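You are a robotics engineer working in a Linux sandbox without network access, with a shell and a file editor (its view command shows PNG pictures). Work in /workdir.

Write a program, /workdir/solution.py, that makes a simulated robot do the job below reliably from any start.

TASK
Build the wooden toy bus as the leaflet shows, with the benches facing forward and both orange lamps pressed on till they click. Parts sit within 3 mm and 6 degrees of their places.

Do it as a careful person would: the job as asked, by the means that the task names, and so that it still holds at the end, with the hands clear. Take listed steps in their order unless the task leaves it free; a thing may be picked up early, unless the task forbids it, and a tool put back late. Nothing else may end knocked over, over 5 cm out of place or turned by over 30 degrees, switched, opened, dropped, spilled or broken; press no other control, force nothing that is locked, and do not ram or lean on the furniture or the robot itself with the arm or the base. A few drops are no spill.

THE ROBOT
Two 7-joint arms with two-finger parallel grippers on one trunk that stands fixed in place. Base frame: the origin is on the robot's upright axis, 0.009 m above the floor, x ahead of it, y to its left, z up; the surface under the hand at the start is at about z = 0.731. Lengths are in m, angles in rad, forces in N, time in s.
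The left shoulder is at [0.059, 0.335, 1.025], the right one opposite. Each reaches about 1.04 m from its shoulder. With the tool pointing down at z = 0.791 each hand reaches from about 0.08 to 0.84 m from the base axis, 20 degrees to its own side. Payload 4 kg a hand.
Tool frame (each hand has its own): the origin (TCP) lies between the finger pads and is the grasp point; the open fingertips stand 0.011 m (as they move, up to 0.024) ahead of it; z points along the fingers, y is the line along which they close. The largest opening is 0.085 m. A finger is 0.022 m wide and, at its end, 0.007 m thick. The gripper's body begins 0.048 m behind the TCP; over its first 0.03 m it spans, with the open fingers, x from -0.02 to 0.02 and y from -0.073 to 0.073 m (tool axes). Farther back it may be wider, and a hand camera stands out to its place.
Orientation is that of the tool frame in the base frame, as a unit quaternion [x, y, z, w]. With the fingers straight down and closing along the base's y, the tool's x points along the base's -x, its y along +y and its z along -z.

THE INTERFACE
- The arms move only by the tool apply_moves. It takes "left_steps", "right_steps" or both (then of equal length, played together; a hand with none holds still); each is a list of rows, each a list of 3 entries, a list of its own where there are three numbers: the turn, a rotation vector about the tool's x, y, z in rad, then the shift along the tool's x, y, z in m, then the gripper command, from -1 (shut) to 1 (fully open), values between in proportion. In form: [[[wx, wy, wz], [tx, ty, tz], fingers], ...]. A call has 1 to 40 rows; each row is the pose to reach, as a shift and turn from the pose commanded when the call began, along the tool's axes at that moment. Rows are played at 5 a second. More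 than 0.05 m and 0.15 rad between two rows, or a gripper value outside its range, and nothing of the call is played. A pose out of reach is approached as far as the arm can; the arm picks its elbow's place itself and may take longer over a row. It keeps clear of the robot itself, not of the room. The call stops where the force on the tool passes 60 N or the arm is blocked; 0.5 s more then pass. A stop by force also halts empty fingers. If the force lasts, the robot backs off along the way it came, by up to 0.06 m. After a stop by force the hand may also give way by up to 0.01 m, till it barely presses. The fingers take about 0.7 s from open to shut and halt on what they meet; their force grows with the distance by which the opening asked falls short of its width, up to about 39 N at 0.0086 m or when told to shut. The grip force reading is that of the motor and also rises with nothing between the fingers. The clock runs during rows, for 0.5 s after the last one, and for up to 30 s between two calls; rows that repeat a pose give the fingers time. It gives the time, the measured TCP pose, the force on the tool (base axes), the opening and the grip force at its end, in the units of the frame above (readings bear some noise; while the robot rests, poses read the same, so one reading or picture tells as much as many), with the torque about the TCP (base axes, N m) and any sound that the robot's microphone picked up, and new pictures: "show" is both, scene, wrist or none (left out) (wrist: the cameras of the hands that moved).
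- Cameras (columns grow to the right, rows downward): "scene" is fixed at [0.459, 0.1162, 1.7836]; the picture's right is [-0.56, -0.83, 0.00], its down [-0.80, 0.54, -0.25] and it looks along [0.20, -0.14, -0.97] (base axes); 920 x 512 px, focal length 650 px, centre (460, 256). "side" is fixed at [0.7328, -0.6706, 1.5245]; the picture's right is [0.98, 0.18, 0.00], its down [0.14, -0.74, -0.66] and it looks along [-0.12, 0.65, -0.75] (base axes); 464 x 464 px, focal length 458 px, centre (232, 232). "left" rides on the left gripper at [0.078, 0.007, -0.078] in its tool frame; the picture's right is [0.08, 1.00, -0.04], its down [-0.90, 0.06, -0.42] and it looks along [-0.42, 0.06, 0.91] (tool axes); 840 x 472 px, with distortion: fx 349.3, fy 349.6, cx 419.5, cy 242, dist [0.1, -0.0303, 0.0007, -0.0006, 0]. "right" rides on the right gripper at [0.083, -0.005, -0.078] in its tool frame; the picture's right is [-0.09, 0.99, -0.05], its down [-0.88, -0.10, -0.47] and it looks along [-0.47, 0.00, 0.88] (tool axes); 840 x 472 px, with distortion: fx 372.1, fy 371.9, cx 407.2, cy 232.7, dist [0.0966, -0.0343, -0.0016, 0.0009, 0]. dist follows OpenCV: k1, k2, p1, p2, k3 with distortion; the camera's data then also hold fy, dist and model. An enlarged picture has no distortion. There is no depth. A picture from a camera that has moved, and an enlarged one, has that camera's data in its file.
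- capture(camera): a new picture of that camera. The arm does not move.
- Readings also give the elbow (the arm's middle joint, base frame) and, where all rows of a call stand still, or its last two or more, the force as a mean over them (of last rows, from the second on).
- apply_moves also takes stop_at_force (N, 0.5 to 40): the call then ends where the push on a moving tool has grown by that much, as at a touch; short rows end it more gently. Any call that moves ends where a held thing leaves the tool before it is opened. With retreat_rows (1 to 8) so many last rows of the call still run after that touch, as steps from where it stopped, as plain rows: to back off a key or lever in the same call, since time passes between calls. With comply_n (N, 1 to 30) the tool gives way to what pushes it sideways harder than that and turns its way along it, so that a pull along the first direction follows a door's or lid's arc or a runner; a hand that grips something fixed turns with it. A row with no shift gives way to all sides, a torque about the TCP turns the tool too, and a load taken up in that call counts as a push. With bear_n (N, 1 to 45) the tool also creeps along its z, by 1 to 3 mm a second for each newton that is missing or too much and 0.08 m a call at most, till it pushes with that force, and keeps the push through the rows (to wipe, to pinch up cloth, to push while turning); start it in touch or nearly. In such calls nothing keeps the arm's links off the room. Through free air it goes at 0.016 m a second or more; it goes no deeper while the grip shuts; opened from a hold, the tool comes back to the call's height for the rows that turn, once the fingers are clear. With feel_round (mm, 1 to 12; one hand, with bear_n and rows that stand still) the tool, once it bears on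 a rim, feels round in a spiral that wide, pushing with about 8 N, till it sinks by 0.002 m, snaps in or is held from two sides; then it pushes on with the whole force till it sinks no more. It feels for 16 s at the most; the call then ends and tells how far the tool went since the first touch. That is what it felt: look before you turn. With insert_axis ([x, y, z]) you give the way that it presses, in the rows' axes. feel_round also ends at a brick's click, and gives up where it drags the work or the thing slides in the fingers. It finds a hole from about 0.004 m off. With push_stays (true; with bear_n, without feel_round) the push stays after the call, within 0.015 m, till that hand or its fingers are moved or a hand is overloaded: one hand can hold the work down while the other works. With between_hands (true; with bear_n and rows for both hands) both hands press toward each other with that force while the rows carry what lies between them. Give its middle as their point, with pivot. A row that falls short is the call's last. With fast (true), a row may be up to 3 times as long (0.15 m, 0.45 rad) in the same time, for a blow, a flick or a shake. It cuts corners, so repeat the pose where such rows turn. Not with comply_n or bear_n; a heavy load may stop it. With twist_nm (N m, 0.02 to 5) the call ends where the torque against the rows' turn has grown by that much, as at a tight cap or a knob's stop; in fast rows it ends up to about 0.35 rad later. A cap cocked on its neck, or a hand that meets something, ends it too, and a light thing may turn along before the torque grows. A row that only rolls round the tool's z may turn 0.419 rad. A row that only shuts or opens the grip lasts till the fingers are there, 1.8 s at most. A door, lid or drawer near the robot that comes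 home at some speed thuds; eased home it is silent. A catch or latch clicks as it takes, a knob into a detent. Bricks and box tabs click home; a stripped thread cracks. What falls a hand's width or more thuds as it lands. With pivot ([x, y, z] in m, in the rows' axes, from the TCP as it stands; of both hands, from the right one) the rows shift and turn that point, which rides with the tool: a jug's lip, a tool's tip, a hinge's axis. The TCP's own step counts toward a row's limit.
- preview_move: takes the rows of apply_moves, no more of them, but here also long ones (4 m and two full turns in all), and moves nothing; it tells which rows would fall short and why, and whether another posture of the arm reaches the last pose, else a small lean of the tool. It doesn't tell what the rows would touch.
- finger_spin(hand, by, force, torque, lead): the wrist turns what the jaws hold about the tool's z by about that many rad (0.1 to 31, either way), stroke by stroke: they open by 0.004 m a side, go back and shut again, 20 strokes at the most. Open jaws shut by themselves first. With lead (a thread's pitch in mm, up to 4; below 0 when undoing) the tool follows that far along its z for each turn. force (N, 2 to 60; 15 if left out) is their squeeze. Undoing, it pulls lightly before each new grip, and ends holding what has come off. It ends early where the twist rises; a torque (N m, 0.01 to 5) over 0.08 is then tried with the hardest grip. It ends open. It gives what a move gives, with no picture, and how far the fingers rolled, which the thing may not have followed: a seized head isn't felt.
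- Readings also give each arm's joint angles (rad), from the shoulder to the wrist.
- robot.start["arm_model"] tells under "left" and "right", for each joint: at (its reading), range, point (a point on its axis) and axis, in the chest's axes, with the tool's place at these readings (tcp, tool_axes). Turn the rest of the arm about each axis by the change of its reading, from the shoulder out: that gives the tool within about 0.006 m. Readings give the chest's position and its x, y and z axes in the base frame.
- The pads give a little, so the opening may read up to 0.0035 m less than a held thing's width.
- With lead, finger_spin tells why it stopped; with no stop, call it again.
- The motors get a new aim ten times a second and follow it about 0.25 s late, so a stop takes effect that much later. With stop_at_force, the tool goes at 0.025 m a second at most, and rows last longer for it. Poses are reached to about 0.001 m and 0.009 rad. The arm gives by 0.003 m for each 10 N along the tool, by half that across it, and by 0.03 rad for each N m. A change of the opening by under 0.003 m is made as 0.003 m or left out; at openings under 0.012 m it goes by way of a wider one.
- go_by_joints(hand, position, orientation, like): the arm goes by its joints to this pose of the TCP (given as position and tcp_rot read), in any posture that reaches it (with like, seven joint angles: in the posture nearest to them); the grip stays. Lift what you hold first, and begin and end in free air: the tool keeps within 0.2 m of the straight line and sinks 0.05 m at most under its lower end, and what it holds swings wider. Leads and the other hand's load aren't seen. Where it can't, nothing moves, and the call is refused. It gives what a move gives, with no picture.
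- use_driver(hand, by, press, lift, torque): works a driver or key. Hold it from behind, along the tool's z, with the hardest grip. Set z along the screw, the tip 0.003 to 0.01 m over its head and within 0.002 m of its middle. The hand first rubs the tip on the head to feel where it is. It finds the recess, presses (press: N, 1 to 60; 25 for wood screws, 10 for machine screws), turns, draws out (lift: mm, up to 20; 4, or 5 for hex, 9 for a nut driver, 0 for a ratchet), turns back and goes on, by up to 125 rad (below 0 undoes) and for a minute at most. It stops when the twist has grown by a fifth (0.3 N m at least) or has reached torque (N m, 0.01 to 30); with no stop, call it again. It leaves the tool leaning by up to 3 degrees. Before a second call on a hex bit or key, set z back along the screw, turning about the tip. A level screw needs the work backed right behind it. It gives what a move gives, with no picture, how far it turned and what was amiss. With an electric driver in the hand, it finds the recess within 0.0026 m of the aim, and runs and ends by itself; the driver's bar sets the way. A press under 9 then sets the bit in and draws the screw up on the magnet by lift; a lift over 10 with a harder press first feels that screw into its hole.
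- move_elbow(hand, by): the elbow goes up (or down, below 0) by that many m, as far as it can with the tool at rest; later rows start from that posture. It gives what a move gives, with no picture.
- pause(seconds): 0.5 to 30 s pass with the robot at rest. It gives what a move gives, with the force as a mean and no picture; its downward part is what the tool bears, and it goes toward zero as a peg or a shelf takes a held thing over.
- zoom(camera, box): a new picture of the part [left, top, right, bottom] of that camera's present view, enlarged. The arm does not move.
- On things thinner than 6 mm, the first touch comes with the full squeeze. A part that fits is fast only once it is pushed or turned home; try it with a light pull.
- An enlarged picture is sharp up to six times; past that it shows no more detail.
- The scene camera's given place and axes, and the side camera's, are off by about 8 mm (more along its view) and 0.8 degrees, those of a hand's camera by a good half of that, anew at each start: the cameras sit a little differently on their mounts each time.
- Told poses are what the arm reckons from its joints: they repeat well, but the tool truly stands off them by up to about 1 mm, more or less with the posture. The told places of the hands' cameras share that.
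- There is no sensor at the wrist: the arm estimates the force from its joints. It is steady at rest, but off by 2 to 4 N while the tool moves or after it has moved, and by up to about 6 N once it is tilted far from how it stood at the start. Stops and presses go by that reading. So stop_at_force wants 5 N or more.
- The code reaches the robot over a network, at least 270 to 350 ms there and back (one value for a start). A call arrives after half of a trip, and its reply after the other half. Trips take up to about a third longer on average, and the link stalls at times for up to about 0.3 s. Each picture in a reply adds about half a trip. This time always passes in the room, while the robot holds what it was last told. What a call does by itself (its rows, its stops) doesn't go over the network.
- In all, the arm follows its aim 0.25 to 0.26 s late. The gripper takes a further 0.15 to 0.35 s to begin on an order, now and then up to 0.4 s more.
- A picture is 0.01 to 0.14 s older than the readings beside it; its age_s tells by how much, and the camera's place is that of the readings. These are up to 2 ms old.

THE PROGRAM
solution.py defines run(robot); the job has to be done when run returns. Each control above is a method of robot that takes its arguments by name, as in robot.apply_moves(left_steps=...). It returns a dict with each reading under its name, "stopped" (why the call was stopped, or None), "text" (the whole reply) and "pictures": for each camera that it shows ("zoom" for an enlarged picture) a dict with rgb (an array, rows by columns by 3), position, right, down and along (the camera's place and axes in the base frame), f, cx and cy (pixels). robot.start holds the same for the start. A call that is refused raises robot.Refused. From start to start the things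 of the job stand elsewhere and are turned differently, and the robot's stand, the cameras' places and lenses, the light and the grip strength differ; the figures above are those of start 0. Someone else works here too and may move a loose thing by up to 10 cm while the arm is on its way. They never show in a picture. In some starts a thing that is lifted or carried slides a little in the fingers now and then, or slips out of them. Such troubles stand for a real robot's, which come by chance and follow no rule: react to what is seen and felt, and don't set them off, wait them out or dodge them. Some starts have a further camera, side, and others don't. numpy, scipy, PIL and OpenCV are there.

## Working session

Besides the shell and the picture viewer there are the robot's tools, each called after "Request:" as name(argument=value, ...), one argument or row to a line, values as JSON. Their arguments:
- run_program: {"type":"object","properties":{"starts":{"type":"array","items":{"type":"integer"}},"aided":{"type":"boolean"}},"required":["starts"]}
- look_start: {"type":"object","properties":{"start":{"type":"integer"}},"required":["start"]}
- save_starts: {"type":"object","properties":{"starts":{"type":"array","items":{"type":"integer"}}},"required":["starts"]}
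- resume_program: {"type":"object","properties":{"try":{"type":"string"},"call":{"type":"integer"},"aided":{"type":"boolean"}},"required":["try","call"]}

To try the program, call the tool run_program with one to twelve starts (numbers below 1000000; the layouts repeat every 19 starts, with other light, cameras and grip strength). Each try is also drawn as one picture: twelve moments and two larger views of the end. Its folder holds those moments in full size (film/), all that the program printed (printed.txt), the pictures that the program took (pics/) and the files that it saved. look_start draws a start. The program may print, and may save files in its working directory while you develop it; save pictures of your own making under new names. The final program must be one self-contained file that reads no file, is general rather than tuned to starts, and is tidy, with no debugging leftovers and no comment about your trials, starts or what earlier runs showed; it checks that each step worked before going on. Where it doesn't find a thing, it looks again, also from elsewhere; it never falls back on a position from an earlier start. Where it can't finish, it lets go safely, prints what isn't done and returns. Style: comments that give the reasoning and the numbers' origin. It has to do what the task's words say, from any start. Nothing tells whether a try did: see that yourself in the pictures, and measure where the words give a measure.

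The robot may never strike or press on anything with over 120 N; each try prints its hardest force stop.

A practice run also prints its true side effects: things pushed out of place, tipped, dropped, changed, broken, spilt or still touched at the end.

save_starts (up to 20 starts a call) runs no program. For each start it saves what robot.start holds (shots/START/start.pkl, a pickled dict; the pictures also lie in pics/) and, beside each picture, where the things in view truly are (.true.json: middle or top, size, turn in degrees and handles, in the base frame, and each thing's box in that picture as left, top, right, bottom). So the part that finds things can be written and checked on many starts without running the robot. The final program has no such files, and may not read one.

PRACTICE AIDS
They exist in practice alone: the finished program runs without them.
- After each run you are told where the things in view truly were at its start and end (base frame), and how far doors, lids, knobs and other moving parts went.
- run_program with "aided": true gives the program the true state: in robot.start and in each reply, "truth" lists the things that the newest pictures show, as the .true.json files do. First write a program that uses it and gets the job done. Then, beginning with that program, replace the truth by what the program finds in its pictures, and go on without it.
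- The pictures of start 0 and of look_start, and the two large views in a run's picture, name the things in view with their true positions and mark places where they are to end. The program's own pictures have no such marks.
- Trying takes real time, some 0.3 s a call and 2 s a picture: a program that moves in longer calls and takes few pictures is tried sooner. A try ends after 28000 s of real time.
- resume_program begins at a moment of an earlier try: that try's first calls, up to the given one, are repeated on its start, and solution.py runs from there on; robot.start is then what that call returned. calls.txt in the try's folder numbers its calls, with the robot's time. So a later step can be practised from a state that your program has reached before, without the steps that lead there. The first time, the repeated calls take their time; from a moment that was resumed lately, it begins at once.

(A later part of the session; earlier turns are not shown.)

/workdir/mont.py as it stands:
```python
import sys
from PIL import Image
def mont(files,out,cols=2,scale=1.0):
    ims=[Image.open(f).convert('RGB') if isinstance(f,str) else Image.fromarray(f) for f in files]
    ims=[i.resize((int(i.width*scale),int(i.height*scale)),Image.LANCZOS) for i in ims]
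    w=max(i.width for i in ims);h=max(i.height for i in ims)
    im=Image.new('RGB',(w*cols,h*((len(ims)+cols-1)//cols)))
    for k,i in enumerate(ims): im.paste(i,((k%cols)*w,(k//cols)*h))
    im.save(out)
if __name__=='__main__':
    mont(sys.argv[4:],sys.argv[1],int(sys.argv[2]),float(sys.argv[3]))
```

```bash
cd /workdir; head -8 runs/004_start9/printed.txt | cut -c1-900; grep -n -E "out of reach|stopped|^[a-z ]+ 0\.0|centre|left t|right t" runs/004_start9/printed.txt | tail -n +2| cut -c1-200 | head -50; python3 -c "
import pickle
from mont import mont
S=pickle.load(open('runs/004_start9/shots.pkl','rb'))
mont([s[2]['rgb'] for s in S if s[0].startswith('held') or s[0]=='gripper'],'pics/m.png',6,0.36)
"
```

```text
{'stopped': None, 'text': 'left hand would fall short: row 3 (row 3: joint 4 at its end (1 is at the shoulder); short by 0.299 m and 2.496 rad; no clear posture reaches the last pose from here)', 'left hand would fall short': 'row 3 (row 3: joint 4 at its end (1 is at the shoulder); short by 0.299 m and 2.496 rad; no clear posture reaches the last pose from here)', 'truth': [{'name': 'toy bus chassis', 'centre': [0.52, 0.214, 0.783], 'size': [0.271, 0.089, 0.03], 'yaw': -77.0, 'tilt': 0, 'foot_top_z': [0.767, 0.798]}, {'name': 'green toy bench', 'centre': [0.347, 0.548, 0.768], 'size': [0.027, 0.081, 0.044], 'yaw': -141.0, 'tilt': 0, 'foot_top_z': [0.747, 0.79]}, {'name': 'red toy bench', 'centre': [0.643, 0.477, 0.768], 'size': [0.027, 0.081, 0.044], 'yaw': 59.0, 'tilt': 0, 'foot_top_z': [0.747, 0.79]}, {'name': 'blue toy bench', 'centre': [0.382, 0.343, 0.768], 'size': [0.027, 0.081, 0
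left hand would fall short: row 1, 2 (row 1: joint 6, 7 at its end (1 is at the shoulder); short by 0.029 m and 0.593 rad; another posture of the arm reaches the last pose)
right t 4.4 to [ 0.42 -0.4   1.05] err mm [ 0.2 -0.4  0.1] rot mrad [ 4. -2.  2.] F [-0.8, 0.0, -1.9] w 0.0852 j [-1.004, 0.291, -1.044, 1.658, 0.255, 1.34, 3.065] None
t: 13.2
left_position: [0.4716, 0.2188, 0.9813]
left_tcp_rot: [-0.424, 0.896, -0.002, 0.134]
left_ft_force: [-1.9, -0.3, 1.5]
left_torque: [-0.13, -0.2, -0.12]
3:right t 4.4 to [ 0.42 -0.4   1.05] err mm [ 0.2 -0.4  0.1] rot mrad [ 4. -2.  2.] F [-0.8, 0.0, -1.9] w 0.0852 j [-1.004, 0.291, -1.044, 1.658, 0.255, 1.34, 3.065] None
13:left hand out of reach, approached as far as the arm can: row 8 (row 8: joint 6, 7 at its end (1 is at the shoulder); short by 0.011 m and 0.14 rad)
34:left hand out of reach, approached as far as the arm can: row 1 (row 1: joint 6, 7 at its end (1 is at the shoulder); short by 0.018 m and 0.122 rad)
55:left hand out of reach, approached as far as the arm can: row 1 (row 1: joint 6, 7 at its end (1 is at the shoulder); short by 0.004 m and 0.122 rad)
76:left hand out of reach, approached as far as the arm can: row 1 (row 1: joint 6, 7 at its end (1 is at the shoulder); short by 0.003 m and 0.122 rad)
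88:left t 69.5 to [0.5142 0.6157 1.0024] err mm [-0.3 -0.2 -0.7] rot mrad [-0.  -4.5 -5.4] F [-1.1, 2.9, -0.6] w 0.0852 j [-0.927, 0.674, -0.716, 1.196, 0.426, 1.414, 1.206] None
89:right t 71.3 to [ 0.3  -0.5   1.05] err mm [-1.  -0.4  0.1] rot mrad [ 2. -6.  4.] F [-2.7, 1.2, -1.7] w 0.0852 j [-1.824, 0.611, -1.881, 1.845, 0.578, 1.511, 2.988] None
99:left hand out of reach, approached as far as the arm can: row 16 (row 16: joint 4 at its end (1 is at the shoulder); short by 0.019 m and 0.052 rad)
111:{'centre': array([ 0.55890166, -0.23832145,  0.755     ]), 'yaw': np.float64(-153.0507096778618), 'foot_top_z': [0.747, 0.763]}
121:left hand out of reach, approached as far as the arm can: row 1 (row 1: joint 4 at its end (1 is at the shoulder); short by 0.025 m and 0.052 rad)
142:left hand out of reach, approached as far as the arm can: row 7 (row 7: joint 4 at its end (1 is at the shoulder); short by 0.003 m and 0.052 rad)
163:left hand out of reach, approached as far as the arm can: row 1 (row 1: joint 4 at its end (1 is at the shoulder); short by 0.003 m and 0.122 rad)
184:left hand out of reach, approached as far as the arm can: row 1 (row 1: joint 7 at its end (1 is at the shoulder); short by 0.002 m and 0.14 rad)
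205:left hand out of reach, approached as far as the arm can: row 16 (row 16: joint 4 at its end (1 is at the shoulder); short by 0.011 m and 0.052 rad)
226:left hand out of reach, approached as far as the arm can: row 1 (row 1: joint 4 at its end (1 is at the shoulder); short by 0.003 m and 0.07 rad)
247:left hand out of reach, approached as far as the arm can: row 1 (row 1: joint 4 at its end (1 is at the shoulder); short by 0.002 m and 0.07 rad)
268:left hand out of reach, approached as far as the arm can: row 3 (row 3: joint 4 at its end (1 is at the shoulder); short by 0.009 m and 0.122 rad)
289:left hand out of reach, approached as far as the arm can: row 12 (row 12: joint 4 at its end (1 is at the shoulder); short by 0.007 m and 0.07 rad)
310:left hand out of reach, approached as far as the arm can: row 4 (row 4: joint 4 at its end (1 is at the shoulder); short by 0.005 m and 0.122 rad)
331:left hand out of reach, approached as far as the arm can: row 2 (row 2: joint 4 at its end (1 is at the shoulder); short by 0.002 m and 0.14 rad)
352:left hand out of reach, approached as far as the arm can: row 4 (row 4: joint 4 at its end (1 is at the shoulder); short by 0.016 m and 0.105 rad)
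364:left t 231.1 to [0.45 0.3  1.  ] err mm [-0.4 -0.9 -0.1] rot mrad [-0.  4.  2.] F [-2.2, 0.2, 0.4] w 0.0852 j [-0.724, 1.031, -1.869, 1.7, 0.983, 1.758, 2.025] None
365:right t 234.6 to [ 0.47 -0.32  1.08] err mm [-38.2 -37.3  -6. ] rot mrad [-206.6  212.5 -294.5] F [-1.2, -1.0, -1.0] w 0.0852 j [-0.759, 1.817, -3.026, 1.758, 1.105, 2.051, 3.058] None
383:right hand out of reach, approached as far as the arm can: row 12 (row 12: joint 3, 6, 7 at its end (1 is at the shoulder); short by 0.018 m and 0.14 rad)
387:left t 242.5 to [0.3917 0.3454 0.802 ] err mm [-0.4 -0.6 -0.6] rot mrad [ 5.6  0.7 -1.8] F [-1.6, 0.2, -1.6] w 0.0084 j [-0.808, 0.881, -1.182, 2.187, 1.117, 0.923, 0.248] None
388:blue toy bench 0.0084
406:right hand out of reach, approached as far as the arm can: row 5 (row 5: joint 3, 7 at its end (1 is at the shoulder); short by 0.011 m and 0.017 rad)
427:right hand out of reach, approached as far as the arm can: row 1 (row 1: joint 3, 7 at its end (1 is at the shoulder); short by 0.033 m and 0.0 rad)
431:left t 268.1 to [0.3917 0.3454 0.801 ] err mm [ 0.7 -0.3  0.5] rot mrad [ 2.8  0.3 -0.5] F [-1.0, 1.5, 0.7] w 0.0084 j [-0.759, 0.791, -1.056, 2.185, 1.031, 0.808, 0.339] None
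432:left t 279.7 to [0.581 0.025 0.777] err mm [0.8 0.  0.4] rot mrad [ 0.9  3.9 -2.2] F [0.6, 3.0, -1.3] w 0.0437 j [0.199, 1.1, -0.75, 1.187, 0.738, 1.124, -0.52] None
433:blue toy bonnet 0.0437
451:right hand out of reach, approached as far as the arm can: row 1 (row 1: joint 3, 7 at its end (1 is at the shoulder); short by 0.024 m and 0.035 rad)
472:right hand out of reach, approached as far as the arm can: row 1 (row 1: joint 3, 7 at its end (1 is at the shoulder); short by 0.033 m and 0.0 rad)
476:left t 307.3 to [0.581 0.025 0.776] err mm [ 0.4 -0.3  1.3] rot mrad [ 1.5 -2.4 -0.3] F [-0.7, -0.8, 0.6] w 0.0437 j [0.278, 1.038, -0.55, 1.197, 0.552, 1.047, -0.421] stopped in row 6 (left hand)
497:stopped in row 6 (left hand): the force on the tool changed by as much as was asked; the commanded pose now lies on the row's line, as far along as the tool got
498:left t 320.1 to [0.419 0.137 0.789] err mm [-0.2  0.   0.7] rot mrad [ 4.   0.1 -2.9] F [-0.7, 1.2, -0.6] w 0.0305 j [-0.182, 0.972, -1.112, 1.95, 1.089, 0.995, 1.632] None
499:red toy drum 0.0305
517:right hand out of reach, approached as far as the arm can: row 1 (row 1: joint 3, 7 at its end (1 is at the shoulder); short by 0.024 m and 0.035 rad)
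538:right hand out of reach, approached as far as the arm can: row 1 (row 1: joint 3, 7 at its end (1 is at the shoulder); short by 0.033 m and 0.0 rad)
542:left t 343.6 to [0.419 0.137 0.788] err mm [ 0.1 -0.2  1.8] rot mrad [-0.   0.  -0.9] F [-2.6, 0.8, 3.4] w 0.0305 j [-0.187, 0.974, -1.117, 1.95, 1.091, 0.993, 1.63] None
552:left hand out of reach, approached as far as the arm can: row 9 (row 9: joint 4 at its end (1 is at the shoulder); short by 0.037 m and 0.14 rad)
564:left t 355.7 to [ 0.689 -0.029  0.789] err mm [0.2 1.3 0.2] rot mrad [0. 0. 0.] F [0.0, -0.2, -1.9] w 0.0209 j [0.422, 1.391, -0.82, 0.309, 0.803, 1.529, 1.358] None
565:brown toy trunk 0.0209
575:left hand out of reach, approached as far as the arm can: row 5 (row 5: joint 4 at its end (1 is at the shoulder); short by 0.02 m and 0.0 rad)
604:right hand out of reach, approached as far as the arm can: row 1 (row 1: joint 3, 7 at its end (1 is at the shoulder); short by 0.023 m and 0.035 rad)
625:right hand out of reach, approached as far as the arm can: row 1 (row 1: joint 3, 7 at its end (1 is at the shoulder); short by 0.033 m and 0.0 rad)
638:left hand out of reach, approached as far as the arm can: row 9 (row 9: joint 4 at its end (1 is at the shoulder); short by 0.035 m and 0.122 rad)
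650:left t 379.8 to [ 0.689 -0.029  0.788] err mm [0.3 0.  3.4] rot mrad [ 1.6  1.2 -0.1] F [-0.6, 0.9, 2.5] w 0.0209 j [0.347, 1.321, -0.675, 0.468, 0.55, 1.389, 1.215] None
660:left hand out of reach, approached as far as the arm can: row 4 (row 4: joint 4 at its end (1 is at the shoulder); short by 0.032 m and 0.0 rad)
681:left hand out of reach, approached as far as the arm can: row 11 (row 11: joint 4 at its end (1 is at the shoulder); short by 0.007 m and 0.07 rad)
```

View /workdir/pics/m.png

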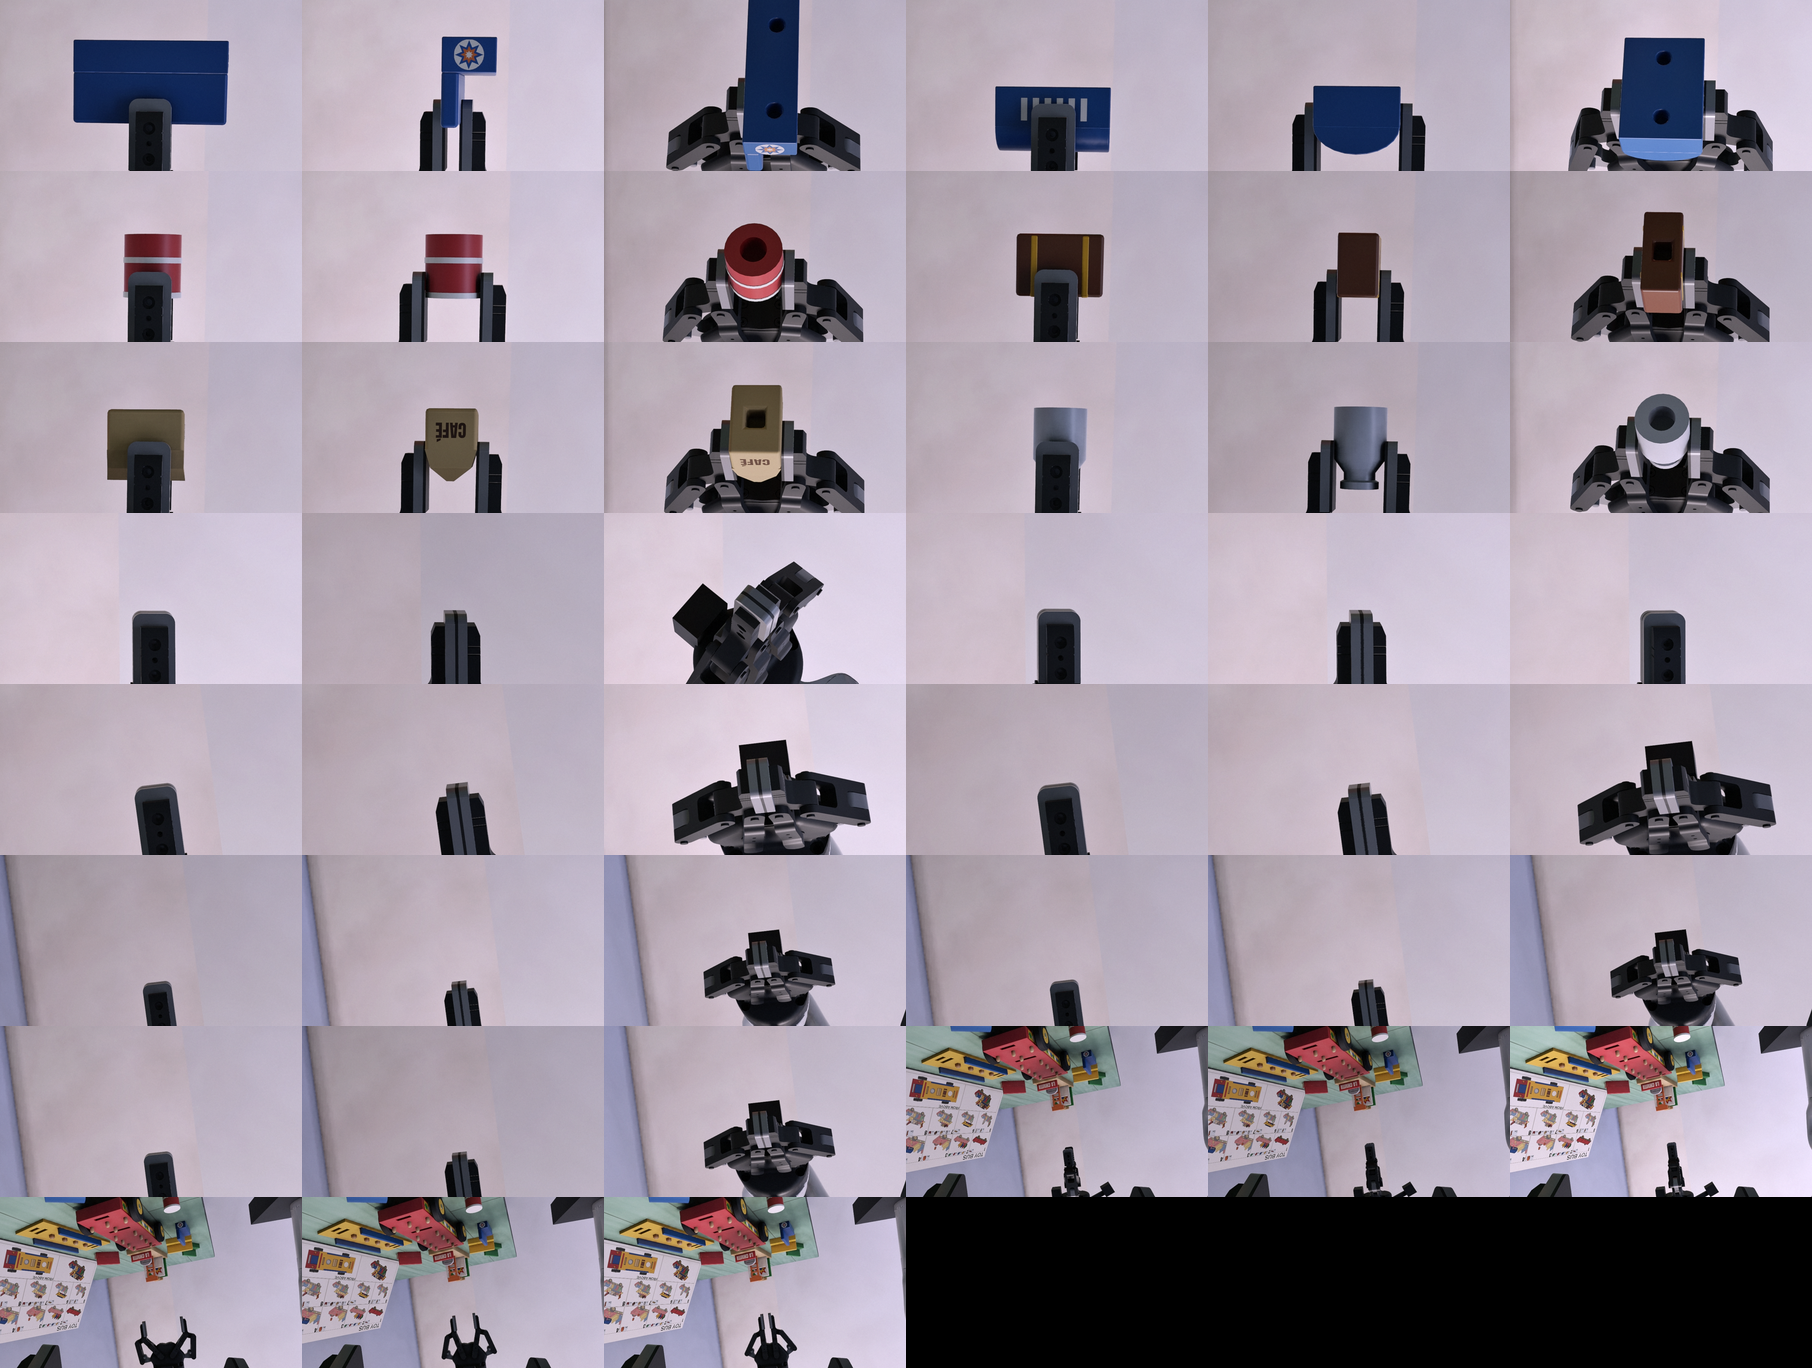

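```bash
cd /workdir && cat > dev/kin.py <<'E'
import numpy as np, pickle
from scipy.spatial.transform import Rotation as Rot
import cv2
def ex(w): return cv2.Rodrigues(np.asarray(w,float))[0]
def lg(R): return Rot.from_matrix(R).as_rotvec()
class Kin:
    def __init__(s,st,side):
        m=st['arm_model'][side];A=np.array(st['chest axes']).T;c=np.array(st['chest position'])
        s.at=np.array(m['at']);s.rng=np.array(m['range']);s.pt=np.array(m['point'])@A.T+c;s.ax=np.array(m['axis'])@A.T
        s.tcp=A@m['tcp']+c;s.R=A@np.array(m['tool_axes']).T
    def fk(s,q):
        R=np.eye(3);t=np.zeros(3);P=[];A=[]
        for p,a,d in zip(s.pt,s.ax,q-s.at):
            P.append(R@p+t);A.append(R@a);E=ex(a*d);t=t+R@(p-E@p);R=R@E
        p=R@s.tcp+t;P=np.array(P);A=np.array(A)
        return p,R@s.R,np.vstack([np.cross(A,p-P).T,A.T]),P
    def track(s,q,p1,R1,W=np.ones(7),n=30):
        p0,R0,_,_=s.fk(q);w=lg(R0.T@R1);q=q.copy()
        for i in list(range(1,n+1))+[n]*3:
            p,R,J,_=s.fk(q);e=np.r_[p0+(p1-p0)*i/n-p,lg(R0@ex(w*i/n)@R.T)]
            q+=W*(J.T@np.linalg.solve((J*W)@J.T+1e-5*np.eye(6),e))
        return q
if __name__=='__main__':
    import re
    np.set_printoptions(precision=2,suppress=True,linewidth=200)
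    st=pickle.load(open('shots/2/start.pkl','rb'))
    for side in('left','right'):
        K=Kin(st,side);q=np.array(st[side+'_joint angles'])
        for l in open('runs/003_start2/printed.txt'):
            if l.startswith(side+' t'):
                q1=np.array(eval(re.search(r'j (\[.*?\])',l).group(1)));p,R,J,P=K.fk(q1)
                print(side,p,q1,K.track(q,p,R)-q1,P[3]);q=q1
    st=pickle.load(open('shots/9/start.pkl','rb'));K=Kin(st,'left');q=np.array(st['left_joint angles'])
    for t,_,_,r in pickle.load(open('runs/004_start9/shots.pkl','rb'))[:19]:
        q1=np.array(r['left_joint angles']);p,R,J,P=K.fk(q1)
        print(p,(p-r['left_position'])*1e3,q1,K.track(q,p,R)-q1,P[3]);q=q1
E
python3 dev/kin.py; grep -n -B3 -A12 "60 N" runs/004_start9/printed.txt | grep -E "stopped" | head -3 | cut -c1-400; grep stopped runs/004_start9/printed.txt | cut -c1-300 | sort | uniq | tail -5
```

```text
left [0.45 0.5  1.05] [-1.16  0.55 -1.24  1.48  0.52  1.48  3.06] [ 0.19 -0.16  0.43  0.01 -0.24 -0.09  0.23] [0.14 0.53 1.39]
left [0.67 0.31 1.01] [-0.27  0.93 -0.99  0.8   0.74  1.68  2.77] [ 0.01 -0.01  0.03  0.   -0.02 -0.01  0.01] [0.38 0.43 1.28]
left [0.53 0.31 0.96] [-0.85  0.39 -1.16  2.25  1.63  0.45  1.53] [ 0.3  -0.15  0.43  0.01 -0.03 -0.22 -0.01] [0.15 0.45 1.42]
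left [0.59 0.22 0.97] [ 0.04  0.7  -0.85  1.52  1.13  1.41  1.09] [-0.01  0.01 -0.02 -0.    0.01  0.01 -0.01] [0.33 0.33 1.35]
left [0.56 0.37 0.97] [-1.16  1.15 -1.81  1.93  1.3   1.06  2.76] [-0.05 -0.22  0.22 -0.   -0.23 -0.28  0.16] [0.2  0.68 1.2 ]
left [0.45 0.29 0.99] [-1.08  0.52 -1.69  2.12  0.96  0.93  2.06] [ 0.07  0.16 -0.11  0.    0.14  0.19 -0.15] [0.15 0.52 1.39]
left [0.67 0.26 0.99] [-0.48  0.84 -1.25  1.43  1.09  1.15  2.29] [-0.  0. -0. -0.  0.  0. -0.] [0.33 0.48 1.31]
left [0.62 0.46 0.98] [-1.    0.86 -1.4   1.59  1.05  1.08  2.61] [ 0. -0.  0.  0. -0. -0.  0.] [0.22 0.6  1.3 ]
right [ 0.62 -0.01  0.98] [ 0.33  1.03 -0.87  0.57  0.73  1.71  2.39] [-0.    0.   -0.02 -0.    0.02  0.   -0.01] [ 0.4  -0.22  1.25]
right [ 0.64 -0.1   0.91] [ 0.06  1.03 -0.92  0.92  0.75  1.46  2.39] [ 0.01 -0.01  0.02  0.   -0.02 -0.01  0.01] [ 0.42 -0.32  1.24]
right [ 0.55 -0.1   0.89] [ 0.28  0.58 -0.54  2.06  1.68  0.69  1.01] [-0.04  0.02 -0.06 -0.    0.01  0.04  0.01] [ 0.28 -0.27  1.38]
right [0.55 0.08 0.89] [ 0.6   0.8  -0.59  1.6   1.41  0.96  1.22] [ 0. -0.  0.  0. -0. -0.  0.] [ 0.31 -0.17  1.32]
right [ 0.75 -0.2   0.94] [ 0.17  1.26 -0.84  0.06  0.83  1.82  2.92] [-0.   -0.    0.01  0.   -0.01 -0.   -0.  ] [ 0.45 -0.27  1.16]
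right [ 0.62 -0.2   0.89] [-0.11  0.65 -0.68  2.08  2.02  0.66  0.99] [ 0.05 -0.03  0.08  0.    0.01 -0.05 -0.04] [ 0.31 -0.37  1.36]
right [ 0.61 -0.43  0.9 ] [-0.3   0.48 -0.06  2.01  1.95 -0.14  1.41] [-0.01  0.   -0.01 -0.    0.01  0.   -0.01] [ 0.24 -0.39  1.4 ]
right [ 0.39 -0.17  0.89] [ 0.07  0.36 -0.93  2.51  1.65  0.76  0.76] [-0.04  0.03 -0.07 -0.   -0.    0.04  0.  ] [ 0.21 -0.33  1.42]
right [ 0.38 -0.19  0.9 ] [-0.26  0.7  -1.5   2.53  1.6   1.23  0.81] [ 0.24 -0.39  0.57  0.    0.07 -0.54 -0.02] [ 0.32 -0.41  1.35]
right [ 0.47 -0.33  0.91] [-1.01  0.82 -1.59  2.41  1.71  0.97  1.5 ] [ 0.01  0.06 -0.05  0.   -0.    0.08  0.01] [ 0.21 -0.59  1.32]
right [ 0.45 -0.4   1.05] [-1.03  0.81 -1.73  1.58  0.8   1.68  2.49] [ 0.  0. -0.  0.  0.  0. -0.] [ 0.2  -0.59  1.32]
[0.53 0.21 1.  ] [ 0.65 -0.1  -0.05] [ 0.79  0.55  0.89  1.46 -0.42  1.33 -3.01] [-0.06 -0.03 -0.11 -0.    0.06 -0.02 -0.05] [0.22 0.18 1.38]
[0.4  0.21 0.96] [0.54 0.01 0.47] [ 2.17  0.34  1.97  2.44 -0.6   0.29 -2.9 ] [-0.53 -0.44 -0.96 -0.01  1.67  0.18 -1.77] [-0.01  0.2   1.42]
[0.47 0.22 0.98] [-0.33 -0.61  0.04] [ 1.06  1.43  2.4   1.89 -1.26  2.05 -3.06] [ 0.35 -0.75 -0.75  0.01  0.56 -0.95 -0.55] [ 0.28 -0.03  1.08]
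[0.47 0.22 0.98] [0.02 0.08 0.33] [ 1.06  1.43  2.4   1.89 -1.26  2.05 -3.06] [-0.  0.  0. -0. -0.  0.  0.] [ 0.28 -0.03  1.08]
[0.47 0.22 0.98] [-0.13 -0.02 -0.29] [ 1.06  1.43  2.4   1.89 -1.25  2.05 -3.06] [-0.  0.  0. -0. -0.  0.  0.] [ 0.28 -0.03  1.08]
[0.47 0.22 0.98] [0.03 0.28 0.34] [ 1.07  1.43  2.4   1.89 -1.25  2.05 -3.06] [-0.  0.  0. -0. -0.  0.  0.] [ 0.28 -0.03  1.08]
[0.52 0.21 1.  ] [-0.4   0.23 -0.15] [ 1.01  0.88  1.6   1.5  -0.89  1.64 -0.84] [-0.04  0.23  0.3  -0.   -0.22  0.26  0.16] [0.24 0.06 1.29]
[0.54 0.31 0.97] [-0.35 -0.09 -0.05] [ 0.34  0.82  1.13  1.41 -1.    1.81 -0.55] [ 0.04  0.06  0.12  0.   -0.07  0.08  0.04] [0.36 0.24 1.31]
[0.68 0.32 0.93] [0.11 0.82 0.38] [ 0.17  1.03  1.03  0.92 -1.16  1.75 -1.  ] [ 0.01  0.02  0.06  0.   -0.05  0.03  0.01] [0.42 0.28 1.23]
[0.62 0.26 0.93] [0.32 0.48 0.23] [ 0.81  0.7   1.09  1.65 -0.81  0.93  0.45] [ 0.    0.    0.01  0.   -0.01  0.    0.01] [0.26 0.14 1.34]
[0.68 0.26 0.94] [-0.27  0.35 -0.8 ] [ 0.41  0.92  0.71  0.87 -0.45  1.49  1.64] [-0. -0. -0. -0.  0. -0. -0.] [0.37 0.2  1.28]
[0.7  0.26 0.94] [0.48 0.86 0.32] [ 0.12  0.89  0.06  0.81 -0.05  1.45  3.06] [ 0.1   0.01  0.29  0.01 -0.23  0.02  0.11] [0.38 0.3  1.29]
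[0.59 0.26 0.92] [-0.04  0.2  -0.04] [0.26 0.39 0.11 2.07 0.51 0.11 2.47] [ 0.09  0.    0.11  0.   -0.43 -0.01  0.41] [0.22 0.29 1.41]
[0.51 0.57 1.01] [ 0.34 -0.16 -0.17] [-0.89  0.6  -0.72  1.29  0.38  1.38  3.04] [ 0.22 -0.08  0.41  0.01 -0.24 -0.05  0.18] [0.2  0.52 1.37]
[0.4  0.53 0.98] [0.42 0.03 0.23] [-2.08  0.28 -1.56  2.3   0.41  0.27  3.08] [ 0.03 -0.15  0.16  0.   -0.76  0.    0.77] [-0.    0.42  1.43]
[0.46 0.46 0.98] [ 0.66 -0.05  0.3 ] [-0.53  0.34 -0.77  2.01  1.    1.06  1.13] [-0.08  0.03 -0.11 -0.    0.04  0.05 -0.03] [0.17 0.4  1.42]
[0.57 0.5  0.99] [-0.32  0.36 -0.47] [-0.3   0.89 -0.48  0.87  0.68  1.85  0.7 ] [ 0. -0.  0.  0. -0. -0.  0.] [0.37 0.43 1.29]
[0.5  0.56 1.01] [ 0.26 -0.09 -0.28] [-0.75  0.51 -0.43  1.36  0.21  1.32  0.06] [-0.01  0.   -0.02 -0.    0.01  0.   -0.01] [0.2  0.47 1.39]
[0.51 0.62 1.  ] [-0.47 -0.23  0.21] [-0.76  0.78 -0.2   0.9  -0.07  1.7  -0.76] [ 0.   -0.    0.01  0.   -0.    0.    0.  ] [0.27 0.54 1.32]
1044:stopped in row 5 (left hand): the force on the tool passed its limit at 60 N (the readings are from after the stop) (hand on the other arm); the commanded pose is now the measured one
1045-left t 506.1 to [ 0.5589 -0.2383  0.772 ] err mm [  3.9  18.5 161.7] rot mrad [-16.2   0.8  -5.6] F [-1.7, 1.7, 0.8] w 0.0 j [-2.346, -1.199, -2.527, 0.19, -0.721, 1.653, 1.56] stopped in row 4 (left hand): the force on the tool changed by as much as was asked (hand on the other arm); the commanded pose now lies on the row's line, as far along as the tool got
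1067-stopped in row 4 (left hand): the force on the tool changed by as much as was asked (hand on the other arm); the commanded pose now lies on the row's line, as far along as the tool got
stopped in row 4 (left hand): the force on the tool changed by as much as was asked (hand on the other arm); the commanded pose now lies on the row's line, as far along as the tool got
stopped in row 5 (left hand): the force on the tool passed its limit at 60 N (the readings are from after the stop) (hand on the other arm); the commanded pose is now the measured one
stopped in row 5 (right hand): the arm was blocked (hand on the other arm); the commanded pose is now the measured one
stopped in row 6 (left hand): the force on the tool changed by as much as was asked; the commanded pose now lies on the row's line, as far along as the tool got
{'stopped': None, 'text': 'left hand would fall short: row 3 (row 3: joint 4 at its end (1 is at the shoulder); short by 0.299 m and 2.496 rad; no clear posture reaches the last pose from here)', 'left hand would fall short': 'row 3 (row 3: joint 4 at its end (1 is at the shoulder); short by 0.299 m
```

```bash
mkdir -p /workdir/src && cd /workdir
cat > src/10_geometry.py <<'E'
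import itertools

import cv2
import numpy as np
from scipy import ndimage
from scipy.optimize import linear_sum_assignment
from scipy.spatial import ConvexHull, cKDTree
from scipy.spatial.transform import Rotation

MM = 0.001
X, Y, Z = np.eye(3)


# ---------------------------------------------------------------------------
# Poses: 4 x 4 matrices that take a thing's own coordinates to its parent's.
# ---------------------------------------------------------------------------

def rotation(vector):
    return cv2.Rodrigues(np.asarray(vector, float))[0]


def rotation_vector(matrix):
    skew = np.array([matrix[2, 1] - matrix[1, 2], matrix[0, 2] - matrix[2, 0],
                     matrix[1, 0] - matrix[0, 1]]) / 2
    cosine = (matrix[0, 0] + matrix[1, 1] + matrix[2, 2] - 1) / 2
    if cosine < -0.9:  # Near a half turn the quick formula loses the axis.
        return Rotation.from_matrix(matrix[:3, :3]).as_rotvec()
    sine = np.sqrt(skew @ skew) + 1e-12
    return skew * np.arctan2(sine, cosine) / sine


def frame(axes=None, origin=(0, 0, 0)):
    pose = np.eye(4)
    if axes is not None:
        pose[:3, :3] = axes
    pose[:3, 3] = origin
    return pose


def turn(vector, origin=(0, 0, 0)):
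    return frame(rotation(vector), origin)


def inverse(pose):
    return frame(pose[:3, :3].T, -pose[:3, :3].T @ pose[:3, 3])


def apply(pose, points):
    return points @ pose[:3, :3].T + pose[:3, 3]


def shifted(pose, by):
    return frame(pose[:3, :3], pose[:3, 3] + by)


def nudged(pose, twist):
    """The pose shifted by twist[:3] and turned about its origin by twist[3:]."""
    return frame(rotation(twist[3:]) @ pose[:3, :3], pose[:3, 3] + twist[:3])


def twist_between(start, end):
    return np.concatenate([end[:3, 3] - start[:3, 3],
                           rotation_vector(end[:3, :3] @ start[:3, :3].T)])


def length(vectors):
    return np.linalg.norm(vectors, axis=-1)


def unit(vectors):
    return vectors / (length(vectors)[..., None] + 1e-12)


def heading(pose):
    return np.arctan2(pose[1, 0], pose[0, 0])


def straight(start, end, step=0.04, swing=0.13):
    """Poses from start (left out) to end, within a row's limits (0.05 m, 0.15 rad)."""
    twist = twist_between(start, end)
    count = int(max(length(twist[:3]) / step, length(twist[3:]) / swing)) + 1
    return [nudged(start, twist * i / count) for i in range(1, count + 1)]


def camera_pose(picture):
    axes = np.column_stack([picture["right"], picture["down"], picture["along"]])
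    return frame(Rotation.from_matrix(axes).as_matrix(), picture["position"])


class Setback(Exception):
    """A step did not work out; the caller looks again and tries anew."""


E
cat > src/40_arm.py <<'E'
# ---------------------------------------------------------------------------
# The arms
# ---------------------------------------------------------------------------

WIDEST = 0.085


class Arm:
    """One arm: its kinematics, its latest readings and its moves."""

    def __init__(self, robot, side):
        self.robot, self.side = robot, side
        start = robot.start
        model = start["arm_model"][side]
        chest = frame(np.array(start["chest axes"]).T, start["chest position"])
        self.reference = np.array(model["at"])
        self.limits = np.array(model["range"])
        self.limits[3, 0] = 0.2  # A straighter elbow adds under 4 mm of reach, and jerks.
        self.points = apply(chest, np.array(model["point"]))
        self.axes = unit(np.array(model["axis"]) @ chest[:3, :3].T)
        self.tool = chest @ frame(np.array(model["tool_axes"]).T, model["tcp"])
        self.shoulder = self.points[1]
        self.wrist = apply(inverse(self.tool), self.points[5])
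        self.opening = WIDEST
        self.read(start)

    def read(self, reply):
        side = self.side
        self.reply = reply
        self.pose = frame(Rotation.from_quat(reply[side + "_tcp_rot"]).as_matrix(),
                          reply[side + "_position"])
        self.joints = np.array(reply[side + "_joint angles"])
        self.width = reply[side + "_grip_width"]
        self.force = np.array(reply[side + "_ft_force"])

    def forward(self, joints):
        """The tool's pose, and a point and the direction of each joint's axis."""
        spin, shift, points, axes = np.eye(3), np.zeros(3), [], []
        for point, axis, angle in zip(self.points, self.axes, joints - self.reference):
            points.append(spin @ point + shift)
            axes.append(spin @ axis)
            spin = spin @ rotation(axis * angle)
            shift = points[-1] - spin @ point
        return frame(spin, shift) @ self.tool, np.array(points), np.array(axes)

    def slack(self, joints):
        return min((joints - self.limits[:, 0]).min(), (self.limits[:, 1] - joints).min())

    def stretch(self, pose):
        return length(apply(pose, self.wrist) - self.shoulder)

    def postures(self, pose):
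        """Joint angles with the elbow up that reach the pose, the roomiest first."""
        upright, _, axes = self.forward(np.zeros(7))
        signs = np.sign(axes.sum(axis=1))  # Upright, the axes lie along z, y, z, y, z, y, z.
        wrist = apply(pose, self.wrist)
        bearing = np.arctan2(*(wrist - self.shoulder)[1::-1])
        found = []
        for swivel in (0, -0.5, 0.5, -1, 1):
            joints = np.array([signs[0] * bearing, 0.7, swivel, 1.3, 0, 0, 0])
            free = [0, 1, 3]
            for _ in range(9):
                tool, points, axes = self.forward(joints)
                miss = wrist - apply(tool, self.wrist)
                if length(miss) < 0.5 * MM:
                    break
                rates = np.cross(axes[free], points[5] - points[free]).T
                joints[free] += np.clip(np.linalg.lstsq(rates, miss, rcond=1e-3)[0], -0.6, 0.6)
            else:
                continue
            spin = upright[:3, :3] @ tool[:3, :3].T @ pose[:3, :3] @ upright[:3, :3].T
            for way in (1, -1):
                roll = np.arctan2(way * spin[1, 2], way * spin[0, 2])
                bend = way * np.arccos(np.clip(spin[2, 2], -1, 1))
                last = heading(rotation(-bend * Y) @ rotation(-roll * Z) @ spin)
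                found.append(np.concatenate([joints[:4], signs[4:] * (roll, bend, last)]))
        found = [joints for joints in found if self.slack(joints) > 0.1]
        return sorted(found, key=lambda q: 0.2 * abs(q[2]) + 0.1 * abs(q[4])
                      - min(self.slack(q), 0.6))

    def rehearse(self, joints, path):
        """The postures along a path, or None where it runs into a joint's end.

        Rows move the joints as little as they can, which the pseudo-inverse reproduces.
        """
        postures = []
        for pose in path:
            before = joints
            for _ in range(2):
                tool, points, axes = self.forward(joints)
                rates = np.vstack([np.cross(axes, tool[:3, 3] - points).T, axes.T])
                joints = joints + rates.T @ np.linalg.solve(
                    rates @ rates.T + 1e-5 * np.eye(6), twist_between(tool, pose))
            if self.slack(joints) < 0.06 or np.abs(joints - before).max() > 0.6:
                return None
            postures.append(joints)
        return postures

    def play(self, path, opening=None, **options):
        """Go through the poses; False where the robot stopped or fell short.

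        Rows count from the measured pose, so that a standing offset is taken out.
        """
        if opening is not None:
            self.opening = float(np.clip(opening, 0, WIDEST))
        fingers = 2 * self.opening / WIDEST - 1
        origin = self.pose
        for first in range(0, len(path), 40):
            poses = path[first:first + 40]
            steps = [inverse(origin) @ pose for pose in poses]
            rows = [[rotation_vector(step).tolist(), step[:3, 3].tolist(), fingers]
                    for step in steps]
            self.read(self.robot.apply_moves(**{self.side + "_steps": rows}, **options))
            if self.reply["stopped"] or "out of reach" in self.reply["text"]:
                return False
            origin = poses[-1]
        return True

    def move(self, pose, step=0.04, **options):
        return self.play(straight(self.pose, pose, step), **options)

    def set_opening(self, opening):
        """The fingers begin up to 0.75 s late, so the pose is held for five rows."""
        self.play([self.pose] * 5, opening)

    def swing(self, pose, joints):
        self.read(self.robot.go_by_joints(
            hand=self.side, position=pose[:3, 3].tolist(), like=joints.tolist(),
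            orientation=Rotation.from_matrix(pose[:3, :3]).as_quat().tolist()))
        return not self.reply["stopped"]


E
cat > dev/p3.py <<'E'
import pickle,time
np.set_printoptions(precision=2,suppress=True,linewidth=200)
def down(p,yaw=0,pitch=0): return frame(rotation(yaw*Z)@rotation(-pitch*Y)@np.diag([-1.,1,-1]),p)
def run(robot):
    T={t['name']:t for t in robot.start['truth']}
    L,R=Arm(robot,'left'),Arm(robot,'right')
    for a in (L,R): a.pic=robot.start['pictures'][a.side];a.mount=inverse(a.pose)@camera_pose(a.pic)
    shots=[]
    def zoom(a,P,half,tag,other=None):
        c=apply(inverse(a.pose@a.mount),np.array(P));f=a.pic['f'];u=c[:2]/c[2]*f+[a.pic['cx'],a.pic['cy']];h=min(236,half*f/c[2]);w=h*840/472
        u=np.clip(u,[w,h],[840-w,472-h]);box=[int(u[0]-w),int(u[1]-h),int(u[0]+w),int(u[1]+h)]
        z=robot.zoom(camera=a.side,box=box)['pictures']['zoom']
        shots.append((tag,a.side,z,{k:v for k,v in (other or a).reply.items() if k!='pictures'}));return z
    def swing(a,pose):
        q=a.postures(pose)
        if not q: print('no posture');return False
        t=a.reply['t'];t0=time.time()
        try: a.swing(pose,q[0])
        except robot.Refused as e: print('refused',e,a.joints,q[0]);return False
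        print('swing',round(a.reply['t']-t,1),round(time.time()-t0,1),a.joints,np.abs(a.joints-q[0]).max().round(2),twist_between(a.pose,pose)*1e3,a.reply['stopped']);return True
    def look(a,P,dist,yaw=0,pitch=0,half=0.05,tag=''):
        Q=down([0,0,0],yaw,pitch); pose=shifted(Q,np.array(P)-apply(Q,np.array([0.08,0,-0.078])+np.array([-0.25,0,0.97])*dist))
        if swing(a,pose): return zoom(a,P,half,tag)
    def carry(a,end):
        for via in (0,1,-1):
            d=(heading(end)-heading(a.pose)+np.pi)%(2*np.pi)-np.pi+2*np.pi*via
            ms=[frame(rotation(d*k*Z)@a.pose[:3,:3],a.pose[:3,3]*(1-k)+end[:3,3]*k) for k in (0,.33,.67)]+[end]
            path=sum((straight(u,v) for u,v in zip(ms,ms[1:])),[])
            q=a.rehearse(a.joints,path)
            if q: a.play(path);print('carry',np.abs(a.joints-q[-1]).max().round(2),a.reply['stopped']);return True
        print('no carry');return False
    zt=T['yellow toy roof']['foot_top_z'][0]
    PL,PR=down([0.25,0.6,1.02],2.5),down([0.25,-0.6,1.02],1.5)
    swing(R,PR);print(R.reply['text'])
    c=np.array(T['toy bus chassis']['centre'])
    for yaw,pitch in [(0,0),(0,0.6),(1.5,0),(1.5,0.5),(3,0),(3,-.7),(4.5,0),(4.5,0.5)]: look(L,c,0.3,yaw,pitch,0.13,'chassis')
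    zoom(L,c,1,'full');robot.capture(camera='left')
    base=down([0.5,0.2,0.9],1.0);swing(L,base)
    rng=np.random.default_rng(0)
    for k in range(5):
        tgt=nudged(base,np.r_[rng.normal(0,1.5*MM,2),-0.012*k,rng.normal(0,.01,3)])
        for i in range(3): L.move(tgt);print(k,i,twist_between(L.pose,tgt)*1e3,L.force)
    L.move(shifted(L.pose,0.15*Z))
    swing(L,PL)
    for yaw,pitch in [(0.7,0.6),(1.5,0.5),(3.8,-.8),(4.5,-0.6),(1,0.35)]: look(R,c,0.3,yaw,pitch,0.13,'chassis')
    def back(pic,u,z):
        d=pic['along']+np.outer((u[:,0]-pic['cx'])/pic['f'],pic['right'])+np.outer((u[:,1]-pic['cy'])/pic['f'],pic['down'])
        return pic['position']+d*((z-pic['position'][2])/d[:,2])[:,None]
    lp=np.array([0.5589,-0.2383,zt+.008])
    z=look(R,lp,0.22,1,-0.25,0.03,'lamp')
    im=z['rgb'].astype(float);m=(im[...,0]>1.5*im[...,1])&(im[...,0]>2*im[...,2])
    n,lab,st,ce=cv2.connectedComponentsWithStats(m.astype(np.uint8));k=1+np.argmin(np.hypot(*(ce[1:]-[420,236]).T)+1e4*(st[1:,4]<2000))
    P=back(z,np.argwhere(lab==k)[:,::-1].astype(float),zt+0.008);w,v=np.linalg.eigh(np.cov(P[:,:2].T))
    T['lamp']={'centre':P.mean(0),'yaw':np.degrees(np.arctan2(v[1,1],v[0,1])),'foot_top_z':[zt,zt+0.016]};print(T['lamp'])
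    for n in ['lamp','brown toy trunk','toy coffee bale','silver toy churn','blue toy bonnet']:
        for yaw,pitch in [(0,0.5),(1.6,0.4),(3.1,0.),(4.7,0.1)]: look(R,T[n]['centre'],0.26,yaw,pitch,0.05 if 'b' in n else 0.035,n)
    def show(A,B,n,dy,op,depth,at,Bpose):
        t=T[n];yaw=np.radians((t['yaw']+dy-45)%180+45);c=np.array(t['centre']);top=t['foot_top_z'][1]
        if not swing(A,down([c[0],c[1],0.98],yaw)): return
        A.move(down([c[0],c[1],top-depth+0.024],yaw),0.015,opening=op);A.set_opening(0);print(n,A.width)
        A.move(down([c[0],c[1],1.0],yaw),0.02)
        swing(B,Bpose)
        for Q in [down(at,1.57),down(at,3.14)]+([frame(rotation(1.0*X)@down(at,3.14)[:3,:3],at),down(at,3.14),down(at,4.7)] if n=='lamp' else []):
            if carry(A,Q):
                big='panel' in n or 'wind' in n or 'ladder' in n
                zoom(B,apply(Q,Z*(0.055 if big else 0.025)),0.065 if big else 0.035,'held '+n,A)
        zoom(A,A.pose[:3,3],1,'own '+n)
        carry(A,down([c[0],c[1],1.0],yaw))
        A.move(down([c[0],c[1],top-depth+0.042],yaw),0.03);A.move(down([c[0],c[1],top-depth+0.04],yaw))
        A.move(down([c[0],c[1],top-depth+0.023],yaw),0.005,stop_at_force=8);print('down',(A.pose[2,3]-(top-depth+0.024))*1e3,A.force,A.reply['stopped'])
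        A.set_opening(op);A.move(down([c[0],c[1],1.0],yaw))
    show(R,L,'lamp',0,.04,.014,[0.45,-0.12,1.05],down([0.45,0.1,1.08],-np.pi/2,1.25))
    swing(R,PR)
    for n,dy,op,depth in [('red roof sign',0,.025,.01),('silver toy grille',0,.025,.014),('orange toy ladder',0,.025,.012),('white windscreen frame',0,.025,.02),('green back panel',0,.025,.02)]:
        show(L,R,n,dy,op,depth,[0.45,0.2,1.07],down([0.45,-0.05,1.08],np.pi/2,1.25))
    R.move(down([0.45,-0.2,1.15],np.pi/2,1.25))
    for yaw in (np.pi,np.pi/2):
        swing(L,down([0.45,0.3,1.02],yaw))
        for g in (.085,.045,.014):
            L.set_opening(g);zoom(R,[0.45,0.3,1.09],0.11,'gripper',L)
        zoom(R,[0.45,0.3,1.19],0.22,'gripper',L)
    pickle.dump(shots,open('shots.pkl','wb'))
E
cat src/10_geometry.py src/40_arm.py dev/p3.py > solution.py; python3 -c "
import pickle,solution as S,numpy as np,time
class Rb: start=pickle.load(open('shots/9/start.pkl','rb'))
for side,P in (('left',[S.down([0.25,0.6,1.02],2.5),S.down([0.45,0.1,1.08],-np.pi/2,1.25)]),('right',[S.down([0.25,-0.6,1.02],1.5),S.down([0.45,-0.05,1.08],np.pi/2,1.25),S.down([0.45,-0.2,1.15],np.pi/2,1.25)])):
  a=S.Arm(Rb,side)
  for p in P:
    t=time.time();Q=a.postures(p);print(side,time.time()-t)
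    for q in Q[:3]: print(q,S.twist_between(a.forward(q)[0],p)*1e3)
"
```

```text
left 0.005144596099853516
[-0.96  0.09  0.    1.86  0.    1.2   1.6 ] [ 0.11  0.12  0.19 -0.05 -0.01 -0.04]
[-0.5   0.08  0.5   1.87 -0.04  1.2   1.66] [ 0.11  0.12  0.18 -0.05 -0.01 -0.04]
[-1.41  0.11 -0.5   1.84  0.06  1.2   1.54] [ 0.08  0.14  0.23 -0.06 -0.01 -0.04]
left 0.004166603088378906
[-0.17  0.44  0.    1.94 -1.23  1.45 -0.75] [-0.15 -0.5   0.11 -0.08 -0.2   0.16]
[-0.17  0.44  0.    1.94  1.91 -1.45  2.39] [ 0.5  -0.6   0.55 -0.12 -0.22  0.18]
[-0.53  0.5  -0.5   1.93 -1.11  1.24 -0.84] [-0.18 -0.47  0.21 -0.08 -0.16  0.16]
right 0.004583120346069336
[-0.96  0.09  0.    1.85 -0.    1.2  -0.68] [-0.18 -0.03 -0.1  -0.18  0.35 -0.17]
[-0.51  0.08  0.5   1.87 -0.04  1.2  -0.62] [-0.19 -0.02 -0.12 -0.16  0.35 -0.17]
[-1.41  0.12 -0.5   1.84  0.06  1.2  -0.75] [-0.19 -0.05 -0.06 -0.21  0.34 -0.17]
right 0.004173994064331055
[-0.04  0.43  0.    1.96 -1.32  1.36 -0.77] [-0.66  0.43 -0.52 -0.21  0.41  0.29]
[-0.04  0.43  0.    1.96  1.82 -1.36  2.37] [ 0.    0.61 -0.03 -0.3   0.3   0.2 ]
[-0.4   0.49 -0.5   1.95 -1.21  1.15 -0.84] [-0.68  0.43 -0.41 -0.22  0.33  0.29]
right 0.004151105880737305
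[-1.05  0.59 -1.    1.73 -0.78  1.34 -1.18] [-0.32  0.26 -0.43 -0.33  0.33  0.21]
[-0.76  0.43 -0.5   1.74 -0.97  1.55 -1.01] [-0.4   0.39 -0.51 -0.29  0.43  0.24]
[-0.4   0.38  0.    1.75 -1.08  1.72 -0.91] [-0.39  0.39 -0.59 -0.25  0.49  0.23]
```

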